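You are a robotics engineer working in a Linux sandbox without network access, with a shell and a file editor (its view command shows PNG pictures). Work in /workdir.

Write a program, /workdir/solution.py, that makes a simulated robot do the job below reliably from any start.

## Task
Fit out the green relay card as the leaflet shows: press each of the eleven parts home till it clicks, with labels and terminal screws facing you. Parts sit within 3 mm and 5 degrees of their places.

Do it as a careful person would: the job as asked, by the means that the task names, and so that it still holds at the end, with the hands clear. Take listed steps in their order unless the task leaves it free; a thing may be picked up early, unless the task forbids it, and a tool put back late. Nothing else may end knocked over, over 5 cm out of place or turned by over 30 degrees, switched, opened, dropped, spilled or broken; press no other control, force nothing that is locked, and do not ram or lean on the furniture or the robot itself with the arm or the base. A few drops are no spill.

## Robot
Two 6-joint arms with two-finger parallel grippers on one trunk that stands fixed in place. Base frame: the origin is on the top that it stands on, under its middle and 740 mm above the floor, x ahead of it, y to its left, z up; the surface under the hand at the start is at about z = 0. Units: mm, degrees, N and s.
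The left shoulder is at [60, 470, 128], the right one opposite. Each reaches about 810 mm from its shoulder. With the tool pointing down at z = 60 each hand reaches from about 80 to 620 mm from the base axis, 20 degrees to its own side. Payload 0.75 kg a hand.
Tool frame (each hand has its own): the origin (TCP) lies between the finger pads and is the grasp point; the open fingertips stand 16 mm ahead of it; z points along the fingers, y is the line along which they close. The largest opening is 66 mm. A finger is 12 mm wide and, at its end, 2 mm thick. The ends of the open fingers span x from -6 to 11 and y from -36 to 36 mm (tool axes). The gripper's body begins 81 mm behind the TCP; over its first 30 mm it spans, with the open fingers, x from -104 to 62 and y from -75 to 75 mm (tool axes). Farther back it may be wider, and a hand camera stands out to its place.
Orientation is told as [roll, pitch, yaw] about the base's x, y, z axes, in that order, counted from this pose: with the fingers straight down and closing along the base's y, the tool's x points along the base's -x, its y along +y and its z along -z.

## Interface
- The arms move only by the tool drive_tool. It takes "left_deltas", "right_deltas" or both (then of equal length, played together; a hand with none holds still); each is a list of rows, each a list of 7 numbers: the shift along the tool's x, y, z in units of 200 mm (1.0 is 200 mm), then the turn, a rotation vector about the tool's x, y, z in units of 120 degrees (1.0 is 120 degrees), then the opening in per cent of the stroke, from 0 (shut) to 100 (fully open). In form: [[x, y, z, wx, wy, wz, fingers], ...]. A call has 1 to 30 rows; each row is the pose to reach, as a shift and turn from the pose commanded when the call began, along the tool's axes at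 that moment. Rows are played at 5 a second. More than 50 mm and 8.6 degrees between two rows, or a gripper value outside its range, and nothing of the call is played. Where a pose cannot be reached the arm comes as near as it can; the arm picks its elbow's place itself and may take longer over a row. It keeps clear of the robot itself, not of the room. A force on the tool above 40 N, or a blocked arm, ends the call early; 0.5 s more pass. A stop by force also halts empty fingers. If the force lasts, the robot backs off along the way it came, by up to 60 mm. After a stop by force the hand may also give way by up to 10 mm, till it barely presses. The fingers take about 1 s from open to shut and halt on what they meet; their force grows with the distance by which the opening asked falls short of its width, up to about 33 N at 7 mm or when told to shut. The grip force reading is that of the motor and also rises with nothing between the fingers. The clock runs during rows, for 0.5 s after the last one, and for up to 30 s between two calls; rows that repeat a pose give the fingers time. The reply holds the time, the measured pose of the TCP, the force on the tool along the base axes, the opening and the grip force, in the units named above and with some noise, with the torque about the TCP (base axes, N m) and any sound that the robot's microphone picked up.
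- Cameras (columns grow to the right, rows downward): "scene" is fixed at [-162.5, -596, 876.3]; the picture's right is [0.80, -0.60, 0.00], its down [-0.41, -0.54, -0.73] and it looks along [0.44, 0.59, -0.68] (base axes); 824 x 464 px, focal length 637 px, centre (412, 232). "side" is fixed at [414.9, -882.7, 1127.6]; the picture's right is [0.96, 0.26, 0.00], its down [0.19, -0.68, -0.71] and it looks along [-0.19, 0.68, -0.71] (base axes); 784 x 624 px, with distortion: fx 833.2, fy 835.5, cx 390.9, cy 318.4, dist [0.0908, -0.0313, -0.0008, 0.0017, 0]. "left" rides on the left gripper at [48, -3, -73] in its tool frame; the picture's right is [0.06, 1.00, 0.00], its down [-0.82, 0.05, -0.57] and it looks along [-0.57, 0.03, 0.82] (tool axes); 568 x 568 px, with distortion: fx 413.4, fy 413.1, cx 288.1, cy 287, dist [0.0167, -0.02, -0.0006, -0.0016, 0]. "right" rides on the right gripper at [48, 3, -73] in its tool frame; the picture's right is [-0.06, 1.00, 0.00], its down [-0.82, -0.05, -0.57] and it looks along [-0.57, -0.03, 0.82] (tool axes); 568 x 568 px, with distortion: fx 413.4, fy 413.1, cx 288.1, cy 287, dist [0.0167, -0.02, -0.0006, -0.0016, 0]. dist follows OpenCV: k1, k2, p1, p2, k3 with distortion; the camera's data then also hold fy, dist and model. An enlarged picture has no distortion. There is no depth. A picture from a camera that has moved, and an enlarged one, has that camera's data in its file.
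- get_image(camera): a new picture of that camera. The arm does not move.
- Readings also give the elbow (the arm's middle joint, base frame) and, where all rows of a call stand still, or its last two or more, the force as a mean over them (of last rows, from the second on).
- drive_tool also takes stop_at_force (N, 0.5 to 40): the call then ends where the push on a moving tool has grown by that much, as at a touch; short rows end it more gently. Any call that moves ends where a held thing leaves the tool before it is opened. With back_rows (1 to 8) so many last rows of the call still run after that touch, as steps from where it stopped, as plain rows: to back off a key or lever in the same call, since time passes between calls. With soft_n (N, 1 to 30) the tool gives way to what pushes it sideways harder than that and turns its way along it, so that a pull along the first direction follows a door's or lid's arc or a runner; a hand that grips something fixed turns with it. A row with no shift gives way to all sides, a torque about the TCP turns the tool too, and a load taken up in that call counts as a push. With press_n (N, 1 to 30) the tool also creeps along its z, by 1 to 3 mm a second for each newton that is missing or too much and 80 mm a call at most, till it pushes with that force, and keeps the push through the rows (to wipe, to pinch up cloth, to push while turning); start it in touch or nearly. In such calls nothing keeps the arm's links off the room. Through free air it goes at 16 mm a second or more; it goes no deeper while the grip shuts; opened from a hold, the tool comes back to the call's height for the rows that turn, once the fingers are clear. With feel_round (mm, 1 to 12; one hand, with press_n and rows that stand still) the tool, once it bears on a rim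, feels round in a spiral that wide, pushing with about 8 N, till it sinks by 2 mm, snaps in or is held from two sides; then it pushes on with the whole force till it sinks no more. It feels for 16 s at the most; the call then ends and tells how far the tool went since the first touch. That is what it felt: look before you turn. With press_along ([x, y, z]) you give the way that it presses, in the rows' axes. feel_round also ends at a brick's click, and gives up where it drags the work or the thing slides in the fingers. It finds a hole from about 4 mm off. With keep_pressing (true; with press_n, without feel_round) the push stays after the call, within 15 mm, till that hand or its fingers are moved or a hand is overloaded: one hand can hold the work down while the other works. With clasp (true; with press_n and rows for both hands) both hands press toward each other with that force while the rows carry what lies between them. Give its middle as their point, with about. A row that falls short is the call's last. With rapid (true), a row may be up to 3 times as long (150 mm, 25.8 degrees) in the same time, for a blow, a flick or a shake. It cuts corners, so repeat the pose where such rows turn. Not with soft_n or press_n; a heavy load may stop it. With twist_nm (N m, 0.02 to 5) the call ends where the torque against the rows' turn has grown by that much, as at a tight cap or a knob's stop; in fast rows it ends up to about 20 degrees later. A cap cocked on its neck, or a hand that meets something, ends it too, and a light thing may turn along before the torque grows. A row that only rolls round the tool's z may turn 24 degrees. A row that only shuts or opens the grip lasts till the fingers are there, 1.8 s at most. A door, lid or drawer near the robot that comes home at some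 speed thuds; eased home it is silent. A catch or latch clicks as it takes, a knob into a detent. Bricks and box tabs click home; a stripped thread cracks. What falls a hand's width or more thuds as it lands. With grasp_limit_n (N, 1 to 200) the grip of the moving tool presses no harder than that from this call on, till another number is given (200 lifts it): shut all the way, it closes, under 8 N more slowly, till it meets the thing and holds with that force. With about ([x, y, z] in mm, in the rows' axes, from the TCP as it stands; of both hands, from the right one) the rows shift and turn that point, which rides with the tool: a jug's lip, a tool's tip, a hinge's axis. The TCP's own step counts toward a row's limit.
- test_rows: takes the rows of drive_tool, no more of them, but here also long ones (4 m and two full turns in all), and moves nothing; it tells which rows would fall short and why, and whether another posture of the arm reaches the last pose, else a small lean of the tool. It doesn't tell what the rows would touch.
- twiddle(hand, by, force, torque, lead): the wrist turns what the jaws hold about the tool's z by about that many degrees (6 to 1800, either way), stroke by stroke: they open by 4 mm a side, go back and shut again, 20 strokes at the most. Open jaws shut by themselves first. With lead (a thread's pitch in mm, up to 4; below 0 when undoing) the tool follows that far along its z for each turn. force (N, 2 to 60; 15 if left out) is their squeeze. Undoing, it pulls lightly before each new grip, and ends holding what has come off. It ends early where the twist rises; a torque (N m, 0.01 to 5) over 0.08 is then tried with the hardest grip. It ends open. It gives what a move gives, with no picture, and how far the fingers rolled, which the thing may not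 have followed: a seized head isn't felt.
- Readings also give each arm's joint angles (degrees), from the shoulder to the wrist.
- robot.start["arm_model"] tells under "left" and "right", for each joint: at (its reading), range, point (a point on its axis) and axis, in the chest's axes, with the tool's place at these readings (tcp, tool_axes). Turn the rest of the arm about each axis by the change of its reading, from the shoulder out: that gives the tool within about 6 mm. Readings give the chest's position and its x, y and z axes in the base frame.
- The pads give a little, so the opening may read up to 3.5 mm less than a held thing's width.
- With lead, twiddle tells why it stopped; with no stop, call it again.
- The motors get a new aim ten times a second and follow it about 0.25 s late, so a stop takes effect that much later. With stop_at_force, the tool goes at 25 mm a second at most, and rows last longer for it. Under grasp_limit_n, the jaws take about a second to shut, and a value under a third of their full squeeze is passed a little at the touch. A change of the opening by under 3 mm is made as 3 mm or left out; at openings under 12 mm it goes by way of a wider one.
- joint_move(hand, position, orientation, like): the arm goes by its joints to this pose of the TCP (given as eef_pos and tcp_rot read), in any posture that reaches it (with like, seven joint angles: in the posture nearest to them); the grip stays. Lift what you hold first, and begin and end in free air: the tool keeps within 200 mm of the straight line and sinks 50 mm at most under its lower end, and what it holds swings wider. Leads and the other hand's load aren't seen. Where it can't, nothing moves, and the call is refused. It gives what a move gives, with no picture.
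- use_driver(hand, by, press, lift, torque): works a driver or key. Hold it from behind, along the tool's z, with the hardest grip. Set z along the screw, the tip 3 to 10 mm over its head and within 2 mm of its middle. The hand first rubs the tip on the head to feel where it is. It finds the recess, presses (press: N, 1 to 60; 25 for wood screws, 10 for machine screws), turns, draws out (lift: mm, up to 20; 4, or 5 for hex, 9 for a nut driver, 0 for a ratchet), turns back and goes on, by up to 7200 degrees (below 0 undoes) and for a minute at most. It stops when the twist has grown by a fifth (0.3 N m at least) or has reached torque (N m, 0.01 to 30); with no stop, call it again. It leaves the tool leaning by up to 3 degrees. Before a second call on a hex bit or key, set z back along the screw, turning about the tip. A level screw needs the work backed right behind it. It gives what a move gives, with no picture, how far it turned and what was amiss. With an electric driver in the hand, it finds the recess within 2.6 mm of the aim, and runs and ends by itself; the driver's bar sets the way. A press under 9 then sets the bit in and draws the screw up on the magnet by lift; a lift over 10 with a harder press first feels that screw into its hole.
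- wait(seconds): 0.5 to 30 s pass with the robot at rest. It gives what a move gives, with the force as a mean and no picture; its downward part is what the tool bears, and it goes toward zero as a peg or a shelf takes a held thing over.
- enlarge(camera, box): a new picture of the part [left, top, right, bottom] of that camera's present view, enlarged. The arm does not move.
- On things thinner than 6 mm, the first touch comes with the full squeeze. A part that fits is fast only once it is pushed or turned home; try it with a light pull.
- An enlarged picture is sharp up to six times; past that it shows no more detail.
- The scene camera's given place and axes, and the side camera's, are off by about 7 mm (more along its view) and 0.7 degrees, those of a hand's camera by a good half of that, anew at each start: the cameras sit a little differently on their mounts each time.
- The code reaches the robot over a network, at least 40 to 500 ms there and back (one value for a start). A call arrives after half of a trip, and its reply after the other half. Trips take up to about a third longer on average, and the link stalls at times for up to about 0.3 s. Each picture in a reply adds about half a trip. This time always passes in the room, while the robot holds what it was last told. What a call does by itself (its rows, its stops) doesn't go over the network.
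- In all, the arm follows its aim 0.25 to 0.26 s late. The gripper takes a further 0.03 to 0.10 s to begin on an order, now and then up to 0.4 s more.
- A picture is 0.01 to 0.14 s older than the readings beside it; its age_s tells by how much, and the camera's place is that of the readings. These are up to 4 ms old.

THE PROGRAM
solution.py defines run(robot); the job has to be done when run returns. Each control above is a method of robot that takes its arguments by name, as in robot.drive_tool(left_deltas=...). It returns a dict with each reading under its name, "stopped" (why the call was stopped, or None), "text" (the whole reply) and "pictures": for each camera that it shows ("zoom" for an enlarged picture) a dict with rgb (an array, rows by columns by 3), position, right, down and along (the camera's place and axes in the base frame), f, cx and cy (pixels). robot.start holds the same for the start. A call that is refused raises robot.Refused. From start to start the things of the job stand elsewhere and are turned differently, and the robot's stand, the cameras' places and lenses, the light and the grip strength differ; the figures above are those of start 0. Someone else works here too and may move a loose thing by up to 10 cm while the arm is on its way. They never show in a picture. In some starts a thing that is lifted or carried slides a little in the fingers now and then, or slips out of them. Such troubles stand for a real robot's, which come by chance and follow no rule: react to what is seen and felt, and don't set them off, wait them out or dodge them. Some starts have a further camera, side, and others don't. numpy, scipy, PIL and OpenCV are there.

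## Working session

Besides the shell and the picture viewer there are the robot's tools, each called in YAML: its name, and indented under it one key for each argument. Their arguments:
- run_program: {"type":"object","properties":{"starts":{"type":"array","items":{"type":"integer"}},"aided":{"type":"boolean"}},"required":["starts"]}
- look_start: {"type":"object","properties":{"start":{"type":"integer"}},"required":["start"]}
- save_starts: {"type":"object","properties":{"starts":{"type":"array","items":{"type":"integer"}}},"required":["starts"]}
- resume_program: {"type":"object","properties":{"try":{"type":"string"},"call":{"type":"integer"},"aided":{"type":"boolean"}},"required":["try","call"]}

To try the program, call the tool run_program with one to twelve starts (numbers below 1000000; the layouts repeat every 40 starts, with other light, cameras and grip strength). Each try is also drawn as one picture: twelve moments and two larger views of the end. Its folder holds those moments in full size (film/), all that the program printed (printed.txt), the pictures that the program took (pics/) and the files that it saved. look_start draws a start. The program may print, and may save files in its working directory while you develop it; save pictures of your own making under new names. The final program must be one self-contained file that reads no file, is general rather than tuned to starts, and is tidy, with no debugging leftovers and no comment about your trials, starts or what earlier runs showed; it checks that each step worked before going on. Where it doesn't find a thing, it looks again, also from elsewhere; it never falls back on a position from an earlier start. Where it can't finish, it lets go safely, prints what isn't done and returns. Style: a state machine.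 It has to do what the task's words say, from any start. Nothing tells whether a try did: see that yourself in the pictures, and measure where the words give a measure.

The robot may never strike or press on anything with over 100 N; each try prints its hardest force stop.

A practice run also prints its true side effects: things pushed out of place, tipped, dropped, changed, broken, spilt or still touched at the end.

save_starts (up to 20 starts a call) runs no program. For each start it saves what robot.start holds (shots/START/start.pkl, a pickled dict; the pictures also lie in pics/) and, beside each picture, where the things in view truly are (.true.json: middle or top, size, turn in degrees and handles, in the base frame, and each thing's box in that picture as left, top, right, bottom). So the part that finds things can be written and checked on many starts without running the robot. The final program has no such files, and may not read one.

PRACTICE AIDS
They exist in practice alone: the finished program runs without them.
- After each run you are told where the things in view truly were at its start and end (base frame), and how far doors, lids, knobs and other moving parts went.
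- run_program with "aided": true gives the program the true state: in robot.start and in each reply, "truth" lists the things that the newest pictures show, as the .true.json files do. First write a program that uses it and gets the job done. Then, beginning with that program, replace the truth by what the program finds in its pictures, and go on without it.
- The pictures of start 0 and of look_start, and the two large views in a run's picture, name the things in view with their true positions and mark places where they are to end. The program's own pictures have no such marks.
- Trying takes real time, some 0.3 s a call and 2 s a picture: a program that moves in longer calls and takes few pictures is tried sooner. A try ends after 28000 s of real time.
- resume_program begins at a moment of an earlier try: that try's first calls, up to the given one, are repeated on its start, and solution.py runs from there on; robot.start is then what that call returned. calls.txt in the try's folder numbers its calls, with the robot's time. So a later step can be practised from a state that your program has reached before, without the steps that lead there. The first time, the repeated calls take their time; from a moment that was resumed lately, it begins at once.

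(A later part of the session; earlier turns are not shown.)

```bash
cd /workdir/src; cat s25_hand.py s30_vision.py
```

```text
from s20_models import *


# ---------------------------------------------------------------- the gripper

TIP = np.array([3.5, 0, 16.5])
FULL_GAP = 66.0
FINGER_SECTIONS = np.array([  # z, the two ends along x, the inner and the outer face
    (TIP[2], -1.5, 8.5, 0, 1.7), (-36, -20.2, 19, 5.1, 25), (-45, -23.5, 28, 5.9, 27),
    (-58, -28, 28, 7.1, 27), (-81, -21, 21, 7.1, 27)])
HAND_BOXES = (  # the ends along x, the half width and the ends along z
    (-18, 18, 75, -110, -81), (-63, 35, 21, -145, -100), (-115, -63, 22, -145, -94),
    (42, 64, 12, -96, -73), (-35, 35, 28, -235, -145))


def finger_rings(gap, side, sections=FINGER_SECTIONS):
    return np.array([[(x, side * (gap / 2 + y), z) for x, y in ((a, inner), (b, inner), (b, outer), (a, outer))]
                     for z, a, b, inner, outer in sections])


def finger_shape(gap):
    return Shape([Solid(finger_rings(gap, side)[k:k + 2], 'black', drawn=k == 0)
                  for side in (-1, 1) for k in range(3)])


def grid_points(low, high, spacing):
    """Points on the faces of a box."""
    points = np.array(list(itertools.product(*(np.linspace(a, b, 2 + int((b - a) / spacing))
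                                               for a, b in zip(low, high)))))
    return points[((points == low) | (points == high)).any(1)]


def balls(points, radius):
    return np.c_[points, np.broadcast_to(radius, len(points))]


BODY_BALLS = balls(np.vstack([grid_points((a, -half, low), (b, half, high), 27)
                              for a, b, half, low, high in HAND_BOXES]), 5)
BODY_CORNERS = BODY_BALLS[ConvexHull(BODY_BALLS[:, :3]).vertices, :3]


def finger_balls(gap):
    """Points on the fingers, each with the room that it needs."""
    depths = np.array([0, 2, 4.5, 7.5, 11, 15, 20, 26, 33, 42, 52, 62, 75])
    sections = np.array([np.interp(depths, TIP[2] - FINGER_SECTIONS[:, 0], column) for column in FINGER_SECTIONS.T]).T
    rings = np.vstack([finger_rings(gap, side, sections) for side in (-1, 1)])
    points = np.concatenate([rings, (rings[:, ::2] + rings[:, 1::2]) / 2], 1).reshape(-1, 3)
    return balls(points, 0.03 * (TIP[2] - points[:, 2]))


def hand_balls(gap):
    return np.vstack([finger_balls(gap), BODY_BALLS])
from s10_shape import *


# ---------------------------------------------------------------- pictures and edge fitting

DARK_FLOOR = 14.0
LOG_PALETTE = np.log(np.array(list(PALETTE.values()) + [(90, 90, 90)], np.float32) + DARK_FLOOR)
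BRIGHTNESS = LOG_PALETTE.mean(1)
HUE = LOG_PALETTE - BRIGHTNESS[:, None]


def likeness(pixels, colour, light=1.0):
    """How well log-colour pixels (0 to 1) suit a palette colour on a face lit that well."""
    bright = pixels.mean(-1)
    hue, wanted = pixels - bright[..., None], HUE[colour]
    depth = dot(wanted, wanted)
    share = np.clip(dot(hue, wanted) / (depth + 1e-6), 0.5, 1.4)
    miss = dot(hue, hue) - 2 * share * dot(hue, wanted) + share ** 2 * depth
    excess = bright - BRIGHTNESS[colour]
    black = colour == COLOUR['black']
    lowest = np.where(black, -9, -1.25 + 0.6 * np.clip(light, 0, 1))
    beyond = np.maximum(np.maximum(excess - 0.45, lowest - excess), 0)
    spread = 0.075 + 0.1 * black + 0.12 * np.sqrt(depth) + 0.2 * np.maximum(4.1 - bright, 0)
    return np.exp(-miss / (2 * spread ** 2) - (beyond / 0.25) ** 2 / 2)


class Picture:
    """An undistorted picture in log colours, at several sizes."""

    def __init__(self, data, balance=(1, 1, 1)):
        self.f, self.centre = data['f'], np.array([data['cx'], data['cy']]) - 0.5
        rgb = data['rgb']
        if 'dist' in data:
            lens = np.array([[self.f, 0, self.centre[0]], [0, data['fy'], self.centre[1]], [0, 0, 1]])
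            square = lens.copy()
            square[1, 1] = self.f
            maps = cv2.initUndistortRectifyMap(lens, np.array(data['dist']), None, square, rgb.shape[1::-1], cv2.CV_32F)
            rgb = cv2.remap(rgb, *maps, cv2.INTER_CUBIC, borderMode=cv2.BORDER_REPLICATE)
        self.rgb, self.size = rgb, np.array(rgb.shape[1::-1])
        self.set_balance(balance)

    def set_balance(self, balance):
        self.balance, self._blurred = np.array(balance, np.float32), {}

    def blurred(self, step):
        """The picture smoothed for sampling every step pixels."""
        level = max(0, round(2 * np.log2(step)))
        if level not in self._blurred:
            self._blurred[level] = cv2.GaussianBlur(self.rgb * self.balance, (0, 0), 0.3 + 0.4 * 2 ** (level / 2))
        return self._blurred[level]

    def pixels(self, points):
        return self.centre + self.f * points[..., :2] / np.maximum(points[..., 2:], 1e-3)

    def holds(self, points, margin=4):
        at = self.pixels(points)
        return ((at > margin) & (at < self.size - 1 - margin)).all(-1)

    def sample(self, at, step):
        flat = at.reshape(-1, at.shape[-2], 2).astype(np.float32)
        values = cv2.remap(self.blurred(step), flat, None, cv2.INTER_LINEAR, borderMode=cv2.BORDER_REPLICATE)
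        return values.reshape(*at.shape[:-1], 3)


@dataclass
class View:
    """Pictures from one camera pose, with the things (shape, pose, margin) that hide others."""
    camera: np.ndarray
    pictures: list
    blockers: list = field(default_factory=list)

    def unhidden(self, points):
        """Which base-frame points have no blocker in front of them."""
        free = np.ones(len(points), bool)
        for shape, frame, margin in self.blockers:
            back = inv(frame)
            eye = apply(back, self.camera[:3, 3])
            sight = apply(back, points) - eye
            free &= shape.cast(eye, unit(sight), margin, False)[0] > norm(sight)
        return free

    def outline(self, shape, frame, spacing):
        outline = shape.outline(apply(inv(frame), self.camera[:3, 3]), frame[2, :3], spacing)
        seen = apply(inv(self.camera) @ frame, outline.points)
        outline = outline.only(np.any([picture.holds(seen) for picture in self.pictures], 0))
        return outline.only(self.unhidden(apply(frame, outline.points)))

    def colours(self, points, step=2):
        """The log colours in which base-frame points show, and which of them do show."""
        picture, seen = self.pictures[0], apply(inv(self.camera), points)
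        shown = picture.holds(seen)
        shown[shown] = self.unhidden(points[shown])
        return np.log(picture.sample(picture.pixels(seen), step) + DARK_FLOOR), shown

    def colour_match(self, shape, frame, colour=None):
        """How well (0 to 1) a shape has the colours that the picture shows, with none of colour left over."""
        eye = apply(inv(frame), self.camera[:3, 3])
        across = np.linalg.svd([shape.middle - eye])[2][1:]
        steps = np.linspace(-1.2, 1.2, 36) * shape.radius
        grid = shape.middle + np.stack(np.meshgrid(steps, steps), -1).reshape(-1, 2) @ across
        rays = unit(grid - eye)
        distance, hit, normal = shape.cast(eye, rays)
        grid[hit >= 0] = eye + rays[hit >= 0] * distance[hit >= 0, None]
        pixels, shown = self.colours(apply(frame, grid), 1)
        inside = shown & (hit >= 0)
        suits = likeness(pixels, shape.colours[hit], normal @ frame[2, :3] / 2)
        left_over = 0
        if colour:
            beside = cv2.dilate((hit >= 0).reshape(36, 36).astype(np.uint8), np.ones((3, 3))).ravel() == 0
            left_over = (likeness(pixels, COLOUR[colour], 0.3)[beside] > 0.7).sum()
        return suits @ inside / (inside.sum() + min(left_over, inside.sum()) + 1)


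def edge_scores(profiles, outline, half_widths):
    """For colour profiles across edge points: the edge strength and its merit at each step."""
    logs = np.log(profiles + DARK_FLOOR)
    change = (profiles[:, 3:-1] - profiles[:, 1:-3]) / (0.5 * (profiles[:, 4:] + profiles[:, :-4]) + DARK_FLOOR)
    strength, lighter = np.sqrt(dot(change, change) / 3), change.mean(-1)
    sharpness = norm(profiles[:, 3:-1] - profiles[:, 1:-3])
    inside, outside = outline.inside[:, None], outline.outside[:, None]
    glossy = (COLOUR['board'], COLOUR['steel'], UNKNOWN)
    suits_in = likeness(logs[:, :-4], inside, outline.light_inside[:, None])
    suits_in = np.where(np.isin(inside, glossy), 0.5 + 0.5 * suits_in, suits_in)
    darker = np.clip((logs[:, 4:] - logs[:, :-4]).max(-1) / 0.6, 0, 0.9)
    suits_in = np.maximum(suits_in, darker * (inside == COLOUR['black']) * ~np.isin(outside, glossy))
    suits_out = np.where(np.isin(outside, glossy),
                         1 - 0.5 * likeness(logs[:, 4:], inside, 0.0),
                         likeness(logs[:, 4:], outside, outline.light_outside[:, None]))
    merit = strength / (strength + 0.08) * (0.1 + 0.9 * suits_in) * (0.2 + 0.8 * suits_out)
    shade = np.where(outline.inside == outline.outside, outline.light_outside - outline.light_inside, 0)
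    shade = shade + 2.0 * (outline.inside == COLOUR['black']) - 2.0 * (outline.outside == COLOUR['black'])
    merit *= np.where(lighter * np.where(np.abs(shade) > 0.6, shade, 0)[:, None] < 0, 0.4, 1)

    lines = np.flatnonzero(outline.width > 0)
    if len(lines):
        steps = np.arange(strength.shape[1], dtype=np.float32)
        rows = np.repeat(np.arange(len(lines), dtype=np.float32)[:, None], len(steps), 1)
        half = np.maximum(half_widths[lines, None], 1.1).astype(np.float32)
        slope = np.dstack([lighter[lines], (profiles[lines, 3:-1] - profiles[lines, 1:-3]).mean(-1)]).astype(np.float32)
        rise = np.maximum(cv2.remap(slope, steps - half, rows, cv2.INTER_LINEAR), 0)
        fall = np.maximum(-cv2.remap(slope, steps + half, rows, cv2.INTER_LINEAR), 0)
        sharpness[lines] = (np.sqrt(rise[..., 1]) + np.sqrt(fall[..., 1])) ** 2
        flanks = rise[..., 0] / (rise[..., 0] + 0.06) + fall[..., 0] / (fall[..., 0] + 0.06)
        merit[lines] = 0.55 * flanks * (0.5 + 0.5 * likeness(logs[lines, 2:-2], COLOUR['white'], 0.0))
    return sharpness, merit


def find_edges(view, frame, outline, reach):
    """Seeks each edge point within reach mm.

    Gives the planes (normals, through the camera) that the edges were seen in, their merit
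    and how many mm one search step was.
    """
    to_camera = inv(view.camera) @ frame
    points = apply(to_camera, outline.points)
    planes, merits, grains = np.zeros_like(points), np.zeros(len(points)), np.ones(len(points))
    left = np.ones(len(points), bool)
    for picture in sorted(view.pictures, key=lambda p: -p.f):
        chosen = np.flatnonzero(left & picture.holds(points))
        if not len(chosen):
            continue
        left[chosen] = False
        part, seen = outline.only(chosen), points[chosen]
        at, scale = picture.pixels(seen), picture.f / seen[:, 2]
        along = unit(picture.pixels(seen + 0.1 * part.along @ to_camera[:3, :3].T) - at)
        across = along[:, ::-1] * (1, -1)
        across *= np.sign(dot(across, picture.pixels(seen + 0.1 * part.outward @ to_camera[:3, :3].T) - at))[:, None]
        span = reach * np.median(scale)
        step = max(1.0, span / 9)
        half_widths = part.width * scale / step / 2
        count = int(max(2.0, span / step) + half_widths.max()) + 2
        offsets = np.arange(-count - 2, count + 3) * step
        grid = (at[:, None, None] + (np.array([-1.5, 0, 1.5]) * step)[:, None, None] * along[:, None, None]
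                + offsets[:, None] * across[:, None, None])
        sharpness, merit = edge_scores(picture.sample(grid, step).mean(1), part, half_widths)
        peaks = (sharpness[:, 1:-1] >= sharpness[:, :-2]) & (sharpness[:, 1:-1] > sharpness[:, 2:])
        nearness = np.exp(-0.5 * (offsets[3:-3] / max(span, 2.0)) ** 2)
        best, rows = (merit[:, 1:-1] * peaks * nearness).argmax(1) + 1, np.arange(len(chosen))
        before, top, after = (sharpness[rows, best + k] for k in (-1, 0, 1))
        fine = np.clip(0.5 * (after - before) / np.maximum(2 * top - before - after, 1e-6), -0.5, 0.5)
        found = at + (offsets[best + 2] + fine * step)[:, None] * across
        planes[chosen] = unit(np.c_[across, -dot(across, found - picture.centre) / picture.f])
        merits[chosen], grains[chosen] = merit[rows, best] * peaks[rows, best - 1], step / scale
    return planes @ view.camera[:3, :3].T, merits, grains


@dataclass
class Fit:
    """A shape's pose as found in a view."""
    frame: np.ndarray
    quality: float = 0.0
    support: float = 0.0
    information: np.ndarray = None


def belief(shifts, turns, axes=None):
    """The weight matrix for a pose that is known within these spreads along these axes."""
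    axes = np.kron(np.eye(2), np.eye(3) if axes is None else axes)
    return axes @ np.diag(np.r_[np.broadcast_to(shifts, 3), np.broadcast_to(turns, 3)] ** -2.0) @ axes.T


def fit_shape(views, shape, frame, reaches, spacing, prior, expected=None):
    """Moves a shape's pose till its edges lie on those of the pictures."""
    expected = frame if expected is None else expected
    result = Fit(frame, information=prior)
    for reach in reaches:
        found = []
        for view in views:
            outline = view.outline(shape, frame, max(spacing, 0.7 * reach))
            planes, merits, grains = find_edges(view, frame, outline, reach)
            found.append((outline.points, planes, planes @ view.camera[:3, 3], merits, grains, outline.crease))
        points, planes, levels, merits, grains, crease = (np.concatenate(column) for column in zip(*found))
        if len(points) < 8:
            return Fit(frame, information=prior)
        noise = np.hypot(0.6 * grains, 0.08) * np.where(crease, 2, 1)
        trust = np.clip((merits - 0.08) / 0.4, 0, 1) ** 2 / noise ** 2 * min(1, max(spacing, 0.7 * reach) / 6)
        for shrink in (1.0, 0.7, 0.5, 0.35, 0.35):
            arms = points @ frame[:3, :3].T
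            errors = dot(planes, arms + frame[:3, 3]) - levels
            weights = trust / (1 + (errors / np.maximum(shrink * reach, 0.7 * grains)) ** 2) ** 2
            slopes = np.c_[planes, np.cross(arms, planes)]
            information = (slopes.T * weights) @ slopes + prior
            pull = slopes.T @ (weights * errors) + prior @ difference(frame, expected)
            frame = nudge(frame, -np.linalg.solve(information, pull))
        errors = dot(planes, apply(frame, points)) - levels
        agree = np.clip(merits / 0.45, 0, 1) * np.exp(-0.5 * (errors / np.hypot(0.6 * grains, 0.25)) ** 2)
        worth = np.where(crease, 0.4, 1)
        result = Fit(frame, agree @ worth / worth.sum(), agree @ worth * max(spacing, 0.7 * reach), information)
    return result


class Window:
    """A part of a picture at a given grain (mm a pixel), for sliding outlines over it."""

    DIRECTIONS = 16

    def __init__(self, view, picture, middle, half, grain):
        self.view, self.grain = view, grain
        sight = middle - view.camera[:3, 3]
        ahead = unit(sight)
        right = unit(np.cross(view.camera[:3, 1], ahead))
        self.camera = pose(np.c_[right, np.cross(ahead, right), ahead], view.camera[:3, 3])
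        self.f, self.half = norm(sight) / grain, int(half / grain)
        steps = np.arange(-self.half, self.half + 1)
        points = self.rays(np.stack(np.meshgrid(steps, steps), -1) + self.half) * norm(sight) + self.camera[:3, 3]
        seen = apply(inv(view.camera), points)
        self.rgb = picture.sample(picture.pixels(seen), max(1.0, picture.f / self.f))
        self.logs = np.log(self.rgb + DARK_FLOOR)
        coarse = points[::4, ::4]
        free = view.unhidden(coarse.reshape(-1, 3)).reshape(coarse.shape[:2])
        self.valid = picture.holds(seen, 1) & free.repeat(4, 0).repeat(4, 1)[:len(steps), :len(steps)]
        self._maps = {}

    def rays(self, pixels):
        """Base-frame directions through these pixels."""
        flat = (pixels - self.half) / self.f
        return unit(np.concatenate([flat, np.ones_like(flat[..., :1])], -1)) @ self.camera[:3, :3].T

    def pixels(self, points):
        seen = apply(inv(self.camera), points)
        return self.half + self.f * seen[..., :2] / seen[..., 2:]

    def map(self, colour, direction):
        """How well each pixel suits a colour (direction -1), its edge, or a bright line (colour -1)."""
        if (colour, direction) not in self._maps:
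            if direction < 0:
                values, unseen = likeness(self.logs, colour, 0.3), 0.3
            else:
                values, unseen = self.edge_map(colour, direction), 0.15
            self._maps[colour, direction] = np.where(self.valid, values, unseen).astype(np.float32)
        return self._maps[colour, direction]

    def edge_map(self, colour, direction):
        angle = direction * 2 * np.pi / self.DIRECTIONS
        outward = np.array([np.cos(angle), np.sin(angle)])

        def beside(image, offset):
            return cv2.warpAffine(image, np.c_[np.eye(2), -offset], image.shape[1::-1], borderMode=cv2.BORDER_REPLICATE)

        key = 'slope', direction % (self.DIRECTIONS // 2)
        if key not in self._maps:
            across, along = (norm(beside(self.logs, way) - beside(self.logs, -way))
                             for way in (outward, outward[::-1] * (1, -1)))
            self._maps[key] = np.maximum(across - 1.2 * along, 0) / (across + 0.14)
        if colour < 0:
            bright = self.logs.mean(-1)
            ridge = np.maximum(bright - np.maximum(beside(bright, 1.7 * outward), beside(bright, -1.7 * outward)), 0)
            values = np.maximum(ridge / (ridge + 0.04), 0.6 * self._maps[key])
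        else:
            suits = self.map(colour, -1)
            if colour == COLOUR['black']:
                strongest = self.logs.max(-1)
                suits = np.maximum(0.7 * suits, np.clip((cv2.dilate(strongest, np.ones((5, 5))) - strongest) / 0.5, 0, 0.9))
            values = (self._maps[key] * (0.15 + 0.85 * beside(suits, -1.5 * outward))
                      * (1 - 0.4 * beside(suits, 1.5 * outward)))
        return cv2.GaussianBlur(cv2.dilate(values, np.ones((3, 3))), (0, 0), 0.7)

    def surface(self, shape, frame, count=11):
        """A grid of pixels over the shape, and the colour that each should show."""
        at = self.pixels(apply(frame, shape.corners))
        axes = np.linspace(at.min(0), at.max(0), count + 2)[1:-1]
        grid = np.stack(np.meshgrid(*axes.T), -1).reshape(-1, 2)
        hit = shape.cast(apply(inv(frame), self.camera[:3, 3]), self.rays(grid) @ frame[:3, :3])[1]
        return grid[hit >= 0], shape.colours[hit[hit >= 0]]

    def slide(self, pixels, colours, directions, weights, span):
        """The weighted mean of the maps under these pixels, for every shift up to span."""
        size = 2 * span + 1
        corners = np.clip(np.round(pixels).astype(int) - span, 0, 2 * self.half + 1 - size)
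        total = np.zeros((size, size), np.float32)
        for (u, v), colour, direction, weight in zip(corners.tolist(), colours.tolist(), directions.tolist(),
                                                     weights.tolist()):
            cv2.scaleAdd(self.map(colour, direction)[v:v + size, u:u + size], weight, total, total)
        return total / max(weights.sum(), 1)

    def scores(self, shape, frame, radius):
        """How well the shape suits the picture at every shift up to radius mm."""
        span = int(radius / self.grain)
        outline = shape.outline(apply(inv(frame), self.camera[:3, 3]), frame[2, :3], 3 * self.grain)
        at = self.pixels(apply(frame, outline.points))
        outward = unit(self.pixels(apply(frame, outline.points + 0.1 * outline.outward)) - at)
        directions = np.round(np.arctan2(outward[:, 1], outward[:, 0]) / (2 * np.pi) * self.DIRECTIONS).astype(int)
        edges = self.slide(at, np.where(outline.width > 0, -1, outline.inside), directions % self.DIRECTIONS,
                           np.where(outline.crease, 0.4, 1.0), span)
        grid, colours = self.surface(shape, frame)
        if not len(grid):
            return edges
        return 0.7 * edges + 0.3 * self.slide(grid, colours, np.full(len(grid), -1), np.ones(len(grid)), span)

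    def match(self, shape, frame, radius):
        """The best score within radius mm, and the pose, shifted level, that has it."""
        scores = self.scores(shape, frame, radius)
        _, best, _, place = cv2.minMaxLoc(scores)
        return best, self.shifted(shape, frame, np.array(place) - len(scores) // 2)

    def shifted(self, shape, frame, offset):
        middle, eye = apply(frame, shape.middle), self.camera[:3, 3]
        ray = self.rays(self.pixels(middle) + offset)
        return shift(eye + ray * (middle[2] - eye[2]) / ray[2] - middle) @ frame
```

```bash
cd /workdir/src; cat s40_kin.py s45_room.py s50_arm.py s55_calib.py s60_motion.py
```

```text
from s00_head import *


# ---------------------------------------------------------------- kinematics

FINGERS_DOWN = np.diag([-1.0, 1.0, -1.0])
REAL_JOINTS = [0, 1, 3, 4, 5, 6]
JOINT_AXES = (2, 1, 1, 2, 1, 2)


def spin(axis, angles):
    """Rotation matrices about a coordinate axis, for an array of angles."""
    a, b = (axis + 1) % 3, (axis + 2) % 3
    result = np.zeros(np.shape(angles) + (3, 3))
    result[..., axis, axis] = 1
    result[..., a, a] = result[..., b, b] = np.cos(angles)
    result[..., b, a] = np.sin(angles)
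    result[..., a, b] = -result[..., b, a]
    return result


def tool_axes(yaw, pitch=0.0):
    """The tool pointing down, tipped back by pitch, its camera facing the way yaw."""
    return rot(EZ * yaw) @ rot(EY * pitch) @ FINGERS_DOWN


class Linkage:
    """The geometry of one arm.  Joint angles count alike for both arms."""

    def __init__(self, model, chest):
        points, axes = np.array(model['point']), np.array(model['axis'])
        self.signs = np.array([axes[0, 2], 1, 1, axes[0, 2], 1, axes[0, 2]])
        self.limits = np.sort(np.array(model['range'])[REAL_JOINTS] * self.signs[:, None], 1) * DEG
        self.shoulder = points[1] + chest
        angles = self.angles(model['at'])
        upper = (spin(2, angles[0]) @ spin(1, angles[1])).T @ (points[3] - points[1])
        self.upper, self.upper_lean = norm(upper), np.arctan2(upper[0], upper[2])
        self.forearm, self.hand = norm(points[5] - points[3]), norm(model['tcp'] - points[5])
        self.links = np.array([0 * EZ, upper * (1, 0, 1), self.forearm * EZ, 0 * EZ, 0 * EZ, self.hand * EZ])

    def angles(self, readings):
        return np.array(readings)[REAL_JOINTS] * self.signs * DEG

    def chain(self, joints):
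        """The tool's pose, and a point and the direction of each joint's axis."""
        axes, origin, points, directions = np.eye(3), self.shoulder, [], []
        for axis, angle, link in zip(JOINT_AXES, joints, self.links):
            points.append(origin)
            directions.append(axes[:, axis])
            axes = axes @ spin(axis, angle)
            origin = origin + axes @ link
        return pose(axes, origin), np.array(points), np.array(directions)

    def tool(self, joints):
        return self.chain(joints)[0]

    def jacobian(self, joints, point=None):
        """Motion of a point on the tool (the TCP if none), and the tool's turn, for each joint."""
        tool, points, directions = self.chain(joints)
        return np.c_[np.cross(directions, (tool[:3, 3] if point is None else point) - points), directions].T

    def solve(self, tools):
        """Joint angles for tool poses, with the wrist bent down; NaN where out of reach."""
        wrist = tools[..., :3, 3] - self.hand * tools[..., :3, 2] - self.shoulder
        span = norm(wrist)
        cosine = (span ** 2 - self.upper ** 2 - self.forearm ** 2) / (2 * self.upper * self.forearm)
        bend = np.arccos(np.where(np.abs(cosine) < 1, cosine, np.nan))
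        waist = np.arctan2(wrist[..., 1], wrist[..., 0])
        lift = (np.arctan2(norm(wrist[..., :2]), wrist[..., 2]) - self.upper_lean
                - np.arctan2(self.forearm * np.sin(bend), self.upper + self.forearm * cosine))
        elbow = bend + self.upper_lean
        hand = np.swapaxes(spin(2, waist) @ spin(1, lift + elbow), -1, -2) @ tools[..., :3, :3]
        return np.stack([waist, lift, elbow, np.arctan2(hand[..., 1, 2], hand[..., 0, 2]),
                         np.arccos(np.clip(hand[..., 2, 2], -1, 1)), np.arctan2(hand[..., 2, 1], -hand[..., 2, 0])], -1)
from s25_hand import *


# ---------------------------------------------------------------- obstacles

@dataclass
class Block:
    """A box about a frame's origin, grown by rounding across that frame's z."""
    frame: np.ndarray
    half: np.ndarray
    rounding: float = 0.0

    def distance(self, points):
        beyond = np.abs(apply(inv(self.frame), points)) - self.half
        across = norm(np.maximum(beyond[:, :2], 0)) + np.minimum(beyond[:, :2].max(1), 0) - self.rounding
        return (np.hypot(np.maximum(across, 0), np.maximum(beyond[:, 2], 0))
                + np.minimum(np.maximum(across, beyond[:, 2]), 0))


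def blocks_of(shape, frame):
    """A block round each solid of a shape, but for the slight ones."""
    bounds = [(solid.rings.min((0, 1)), solid.rings.max((0, 1))) for solid in shape.solids]
    return [Block(frame @ shift((low + high) / 2), (high - low) / 2) for low, high in bounds
            if (high - low).min() > 0.5 and (high - low).max() > 4.5]


def rod(start, end, radius):
    start, end = np.array(start, float), np.array(end, float)
    along = unit(end - start)
    across = unit(np.cross(along, (0.36, 0.8, 0.48)))
    return Block(pose(np.c_[across, np.cross(along, across), along], (start + end) / 2),
                 EZ * norm(end - start) / 2, radius)


def clearance(tools, points, blocks, floor=0.0, far=30.0):
    """For each tool pose, how far its points (with their radii) stay off the blocks and the table."""
    tools = np.reshape(tools, (-1, 4, 4))
    placed = (points[:, :3] @ np.swapaxes(tools[:, :3, :3], 1, 2) + tools[:, None, :3, 3]).reshape(-1, 3)
    radii = np.tile(points[:, 3], len(tools))
    room = np.minimum(placed[:, 2] - floor - radii, far)
    x, y, z = placed.T.copy()
    for block in blocks:
        reach = np.abs(block.frame[:3, :3]) @ (block.half + block.rounding * (EX + EY)) + far + points[:, 3].max()
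        middle = block.frame[:3, 3]
        near = np.flatnonzero((z < middle[2] + reach[2]) & (np.abs(x - middle[0]) < reach[0])
                              & (np.abs(y - middle[1]) < reach[1]))
        if len(near):
            room[near] = np.minimum(room[near], block.distance(placed[near]) - radii[near])
    return room.reshape(len(tools), len(points)).min(1)
from s25_hand import *
from s30_vision import *
from s40_kin import *


# ---------------------------------------------------------------- driving an arm

ROW_SHIFT, ROW_TURN, MOST_ROWS = 200.0, 120 * DEG, 30
STIFFNESS = np.array([43, 265, 227, 78, 37, 10.4]) * 1000  # of the joints, in N mm a radian


class Trouble(Exception):
    """A step did not work out."""


def camera_pose(data):
    left, _, right = np.linalg.svd(np.stack([data['right'], data['down'], data['along']], 1))
    return pose(left @ right, data['position'])


def line(start, goal, stride):
    """Poses along a straight line, at most stride mm apart."""
    step = difference(goal, start)
    count = int(max(norm(step[:3]) / stride, norm(step[3:]) / (7 * DEG))) + 1
    return [nudge(start, step * (k + 1) / count) for k in range(count)]


class Arm:
    """One arm and its camera.  All poses are true ones: the readings' errors are taken out."""

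    def __init__(self, robot, side):
        self.robot, self.side = robot, side
        self.linkage = Linkage(robot.start['arm_model'][side], robot.start['chest position'])
        self.offsets, self.local_offsets, self.turning = np.zeros((3, 6))
        self.opening, self.heard, self.balance = FULL_GAP, '', np.ones(3)
        self.read(robot.start)
        self.command = self.reading
        self.goal = self.tool
        self.lens = Picture(robot.start['pictures'][side])
        self.told_mount = inv(self.reading) @ camera_pose(robot.start['pictures'][side])
        self.mount = self.told_mount

    def read(self, reply):
        angles = reply[self.side + '_tcp_rot']
        self.reading = pose(Rotation.from_euler('xyz', angles, degrees=True).as_matrix() @ FINGERS_DOWN,
                            reply[self.side + '_eef_pos'])
        self.read_joints = self.joints_at(self.reading, self.linkage.angles(reply[self.side + '_joint angles']))
        self.gap, self.squeeze = reply[self.side + '_finger_gap'], reply[self.side + '_finger_force']
        self.force = np.array(reply[self.side + '_contact_force'])

    def joints_at(self, reading, near):
        """The joint readings, with their rounding made good from the pose that was read."""
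        weights = np.array([1, 1, 1, 100, 100, 100])
        slopes = self.linkage.jacobian(near) * weights[:, None]
        miss = difference(reading, self.linkage.tool(near)) * weights
        return near + np.linalg.solve(slopes.T @ slopes + 2500 * np.eye(6), slopes.T @ miss)

    @property
    def joints(self):
        return self.read_joints + self.offsets + self.local_offsets

    @property
    def tool(self):
        return self.linkage.tool(self.joints)

    def trailing(self, joints):
        """How far the joints stay off their aims, by their friction and the way they last turned."""
        stretch = (norm((self.linkage.tool(joints) @ (0, 0, -170, 1))[:2] - self.linkage.shoulder[:2]) - 290) / 200
        sag = np.array([0, 0.65 + 0.55 * stretch, 0.42, 0, 0, 0])
        friction = np.array([0.1, 0.55 + 0.33 * stretch, 0.43, 0.15, 0.2, 0.08])
        return (sag - friction * self.turning) * DEG

    def command_for(self, goal, push=(0, 0, 0), point=TIP):
        """The command that brings the tool from its last goal to this one, and pushes there with a force."""
        joints = self.linkage.solve(goal)
        if not np.isfinite(joints).all():
            raise Trouble('a pose is out of reach')
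        self.turning = np.clip(self.turning + (joints - self.linkage.solve(self.goal)) / (0.1 * DEG), -1, 1)
        self.goal = goal
        give = np.array(push) @ self.linkage.jacobian(joints, apply(goal, point))[:3] / STIFFNESS
        return self.linkage.tool(joints + give - self.trailing(joints) - self.offsets - self.local_offsets)

    def play(self, aims, rest=0, **options):
        """Sends these commands, and stays at the last for some rows.  Gives why the arm was stopped, or None."""
        commands = [self.command]
        for aim in aims:
            commands += line(commands[-1], aim, 48)
        commands = commands[1:] + commands[-1:] * rest
        for first in range(0, len(commands), MOST_ROWS):
            batch = commands[first:first + MOST_ROWS]
            steps = [difference(inv(self.command) @ command, np.eye(4)) for command in batch]
            rows = [np.r_[step[:3] / ROW_SHIFT, step[3:] / ROW_TURN, 100 * self.opening / FULL_GAP].tolist()
                    for step in steps]
            reply = self.robot.drive_tool(**{self.side + '_deltas': rows}, **options)
            self.command = batch[-1]
            self.read(reply)
            self.heard += reply['text'] + '\n'
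            if reply['stopped']:
                self.command = self.reading
                return reply['stopped']
        return None

    def drive(self, goals, rest=0):
        """Goes through these poses, from where the hand truly is."""
        self.goal, self.turning = self.tool, np.zeros(6)
        return self.play([self.command_for(goal) for goal in goals], rest)

    def move(self, *goals, stride=6, rest=0):
        """Goes to these poses one after the other, in straight lines."""
        stopped = self.drive([step for a, b in zip((self.tool, *goals), goals) for step in line(a, b, stride)], rest)
        if stopped:
            raise Trouble('the hand was stopped: ' + stopped)

    def miss(self, point=TIP):
        """How far a point on the tool is short of its goal."""
        return apply(self.goal, point) - apply(self.tool, point)

    def line_up(self, goal, tolerance, point=TIP):
        """Goes to goal, and on again till a point on the tool is near enough over its place."""
        for _ in range(4):
            self.move(goal, rest=1)
            DEV('   line up', self.miss(point), difference(self.goal, self.tool), force=self.force)
            if norm(self.miss(point)[:2]) < tolerance:
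                return

    def jump(self, goal):
        """Goes to a pose by the joints, after which the commanded pose is known exactly."""
        command = self.command_for(goal)
        angles = Rotation.from_matrix(command[:3, :3] @ FINGERS_DOWN).as_euler('xyz', degrees=True)
        like = np.insert(self.linkage.solve(command) * self.linkage.signs / DEG, 2, 0)
        self.read(self.robot.joint_move(hand=self.side, position=command[:3, 3].tolist(),
                                        orientation=angles.tolist(), like=like.tolist()))
        self.command = command

    def grip(self, opening, **options):
        self.opening = float(np.clip(opening, 0, FULL_GAP))
        self.play([], 1, **options)

    def look(self, points=None, border=10):
        """A view through the hand's camera, enlarged to these points if any are given."""
        size = self.lens.size
        low, high = 0 * size, size
        if points is not None:
            at = self.lens.pixels(apply(inv(self.tool @ self.mount), points))
            low, high = np.clip(at.min(0) - border, 0, size), np.clip(at.max(0) + border, 0, size)
        side = max((high - low).max(), size[0] / 6)
        corner = np.clip((low + high - side) / 2, 0, size - side)
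        data = self.robot.enlarge(camera=self.side, box=[int(v) for v in (*corner, *(corner + side))])['pictures']['zoom']
        joints = self.joints_at(camera_pose(data) @ inv(self.told_mount), self.read_joints)
        return self.placed(Shot(None, [Picture(data, self.balance)], arm=self, joints=joints, gap=self.gap))

    def anchor(self, shot, correction):
        """Takes it that the hand truly was where this correction puts it when it took the shot."""
        joints = self.linkage.solve(correction @ shot.tool)
        if np.isfinite(joints).all():
            self.local_offsets = (joints - shot.joints - self.offsets + np.pi) % (2 * np.pi) - np.pi
        self.placed(shot)

    def placed(self, shot):
        """Sets where a shot was taken from, by the present calibration."""
        shot.tool = self.linkage.tool(shot.joints + self.offsets + self.local_offsets)
        shot.camera = shot.tool @ self.mount
        shot.blockers[:1] = [(finger_shape(shot.gap), shot.tool, 0.8)]
        return shot


@dataclass
class Shot(View):
    """A view from a hand's camera."""
    arm: Arm = None
    joints: np.ndarray = None
    gap: float = FULL_GAP
    tool: np.ndarray = None
from s50_arm import *


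# ---------------------------------------------------------------- calibration

def carry(origin, point, axes):
    """Turns a step about origin, told along axes, into a base-frame step about point."""
    return np.block([[axes, np.cross(axes.T, point - origin).T], [np.zeros((3, 3)), axes]])


class Calibration:
    """Finds the card's pose, the joints' offsets and the cameras' mounts from views of the card."""

    def __init__(self, arms):
        self.arms, self.card, self.sightings, self.mounts = arms, None, [], {}

    def has_mount(self, arm):
        return arm in self.mounts

    def find_mount(self, arm, shot):
        """Places the camera on the hand by where the open fingers show in its picture."""
        fingers = Shape([solid.moved(inv(arm.told_mount)) for solid in finger_shape(FULL_GAP).solids])
        fit = fit_shape([View(np.eye(4), shot.pictures)], fingers, np.eye(4), [10, 8, 6, 4, 2, 1, 1], 1,
                        belief(5, 0.4 * DEG))
        if fit.quality > 0.75:
            arm.mount = arm.told_mount @ inv(fit.frame)
            self.mounts[arm] = arm.mount, belief(0.8, 0.4 * DEG)

    def add(self, shot, fit):
        self.sightings.append((shot.arm, shot.joints, inv(shot.camera) @ fit.frame, np.linalg.inv(fit.information)))
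        self.card = fit.frame if self.card is None else self.card
        for _ in range(4):
            self.improve()

    def improve(self):
        size = 6 + 12 * len(self.arms)
        weight, pull = np.zeros((size, size)), np.zeros(size)
        lean = np.cross(EZ, self.card[:3, 2])
        priors = [(np.r_[0, 0, self.card[2, 3], lean], belief((1e3, 1e3, 0.05), (1e-4, 1e-4, 1)))]
        for arm in self.arms:
            mount, trust = self.mounts.get(arm, (arm.told_mount, belief(5, 0.4 * DEG)))
            priors += [(arm.offsets, np.eye(6) / (np.array([1, 1, 1, 3, 3, 4]) * DEG) ** 2),
                       (difference(arm.mount, mount), trust)]
        for index, (miss, trust) in enumerate(priors):
            block = slice(6 * index, 6 * index + 6)
            weight[block, block], pull[block] = trust, trust @ miss
        self.misses = []
        for arm, joints, seen, spread in self.sightings:
            tool = arm.linkage.tool(joints + arm.offsets)
            camera = tool @ arm.mount
            card = camera @ seen
            by_joints = arm.linkage.jacobian(joints + arm.offsets, card[:3, 3])
            first = 6 + 12 * self.arms.index(arm)
            slopes = np.zeros((6, size))
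            slopes[:, :6] = -np.eye(6)
            slopes[:, first:first + 12] = np.c_[by_joints, carry(camera[:3, 3], card[:3, 3], tool[:3, :3])]
            trust = np.linalg.inv(4 * spread + by_joints @ by_joints.T * (0.03 * DEG) ** 2
                                  + np.linalg.inv(belief(0.15, 0.05 * DEG)))
            miss = difference(card, self.card)
            self.misses.append(miss)
            if sum(other is arm for other, *_ in self.sightings) > 4:
                trust /= 1 + miss @ trust @ miss / 60
            weight += slopes.T @ trust @ slopes
            pull += slopes.T @ trust @ miss
        steps = -np.linalg.solve(weight, pull).reshape(-1, 6)
        self.card = nudge(self.card, steps[0])
        for arm, offsets, mount in zip(self.arms, steps[1::2], steps[2::2]):
            arm.offsets, arm.mount = arm.offsets + offsets, nudge(arm.mount, mount)
from s45_room import *
from s55_calib import *


# ---------------------------------------------------------------- finding a way

JOINT_MARGIN = np.array([8, 5, 24, 70, 8, 10]) * DEG
LEAST_WRIST_BEND = 14 * DEG
WAY_ROOM = 17.0


def slack(arm, joints):
    """How far joint angles stay inside the range that is used; below zero where they do not."""
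    low, high = arm.linkage.limits.T + (JOINT_MARGIN, -JOINT_MARGIN)
    low[4], high[2] = LEAST_WRIST_BEND, 168 * DEG
    return np.nan_to_num(np.minimum(joints - low, high - joints).min(-1), nan=-1)


def lifted(arm, tool, points, level):
    """Poses that raise the lowest point to level: straight up while the arm reaches, then by the shoulder."""
    rise = level - (apply(tool, points[:, :3])[:, 2] - points[:, 3]).min()
    poses = [tool]
    while rise > 0.1:
        step = min(rise, 10 + 10 * len(poses), 35)
        higher = shift(0, 0, step) @ poses[-1]
        if slack(arm, arm.linkage.solve(higher)) < -2 * DEG:
            reach = norm((poses[-1][:3, 3] - arm.linkage.shoulder)[:2])
            higher = arm.linkage.tool(arm.linkage.solve(poses[-1]) - np.eye(6)[1] * step / max(reach, 200))
        poses.append(higher)
        rise -= step
    return poses


def sweep(arm, start, goal):
    """Poses from start to goal with all joints turning evenly, gentle at both ends."""
    first, last = arm.linkage.solve(start), arm.linkage.solve(goal)
    probes = [arm.linkage.tool(first + (last - first) * share) for share in np.linspace(0, 1, 7)]
    steps = np.array([apart(a, b) for a, b in zip(probes, probes[1:])]) / (44, 6.5 * DEG)
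    length = np.r_[0, np.cumsum(steps.max(1) + 1e-6)]
    strides = np.r_[0.4, np.ones(int(length[-1] + 0.1)), 0.5, 0.1]
    shares = np.interp(np.cumsum(strides) / strides.sum() * length[-1], length, np.linspace(0, 1, 7))
    return [arm.linkage.tool(first + (last - first) * share) for share in shares]


def home_pose(arm):
    return pose(tool_axes(0), arm.linkage.shoulder * (1, 1, 0) + (230, 0, 230))


def route(arm, goal, points, blocks):
    """A clear way for the hand (its points) to goal: up, across and down."""
    start = arm.tool
    first, last = arm.linkage.solve(start), arm.linkage.solve(goal)
    drawn_in = arm.linkage.solve(home_pose(arm))
    drawn_in[[0, 5]] = (first + last)[[0, 5]] / 2
    ways = []
    for by_way_of in ([], [arm.linkage.tool(drawn_in)]):
        for level in (WAY_ROOM + 5, 50, 70, 90, 130, 190):
            up, down = lifted(arm, start, points, level), lifted(arm, goal, points, level)[::-1]
            stops = [up[-1], *by_way_of, down[0]]
            across = [step for a, b in zip(stops, stops[1:]) for step in sweep(arm, a, b)]
            dense = [step for a, b in zip([up[-1]] + across, across) for step in line(a, b, 16)]
            room = clearance(dense, points, blocks).min()
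            ways.append((room, up[1:] + across + down[1:]))
            if room >= WAY_ROOM:
                return ways[-1][1]
    room, way = max(ways, key=lambda entry: entry[0])
    if room < min(4, clearance(start, points, blocks)[0] - 1):
        raise Trouble('there is no clear way')
    return way


def outlooks(arm, targets, distance, slants, rolls=8):
    """Tool poses in reach whose camera sees a target between the fingers, slanted that far from above."""
    sight = unit(np.array([-0.5, 0, 0.87]))
    level = rot(EY * np.arcsin(-sight[0]))
    leans = [rot(np.array([np.cos(a), np.sin(a), 0]) * slant * DEG)
             for slant in slants for a in np.arange(8 if slant else 1) * np.pi / 4]
    axes = np.array([lean @ tool_axes(yaw) @ level for lean in leans for yaw in np.arange(rolls) * 2 * np.pi / rolls])
    targets = np.reshape(targets, (-1, 1, 3))
    tools = np.tile(np.eye(4), (len(targets), len(axes), 1, 1))
    tools[..., :3, :3], tools[..., :3, 3] = axes, targets - axes @ (arm.mount[:3, 3] + distance * sight)
    tools = tools.reshape(-1, 4, 4)
    return tools[slack(arm, arm.linkage.solve(tools)) > 0]
```

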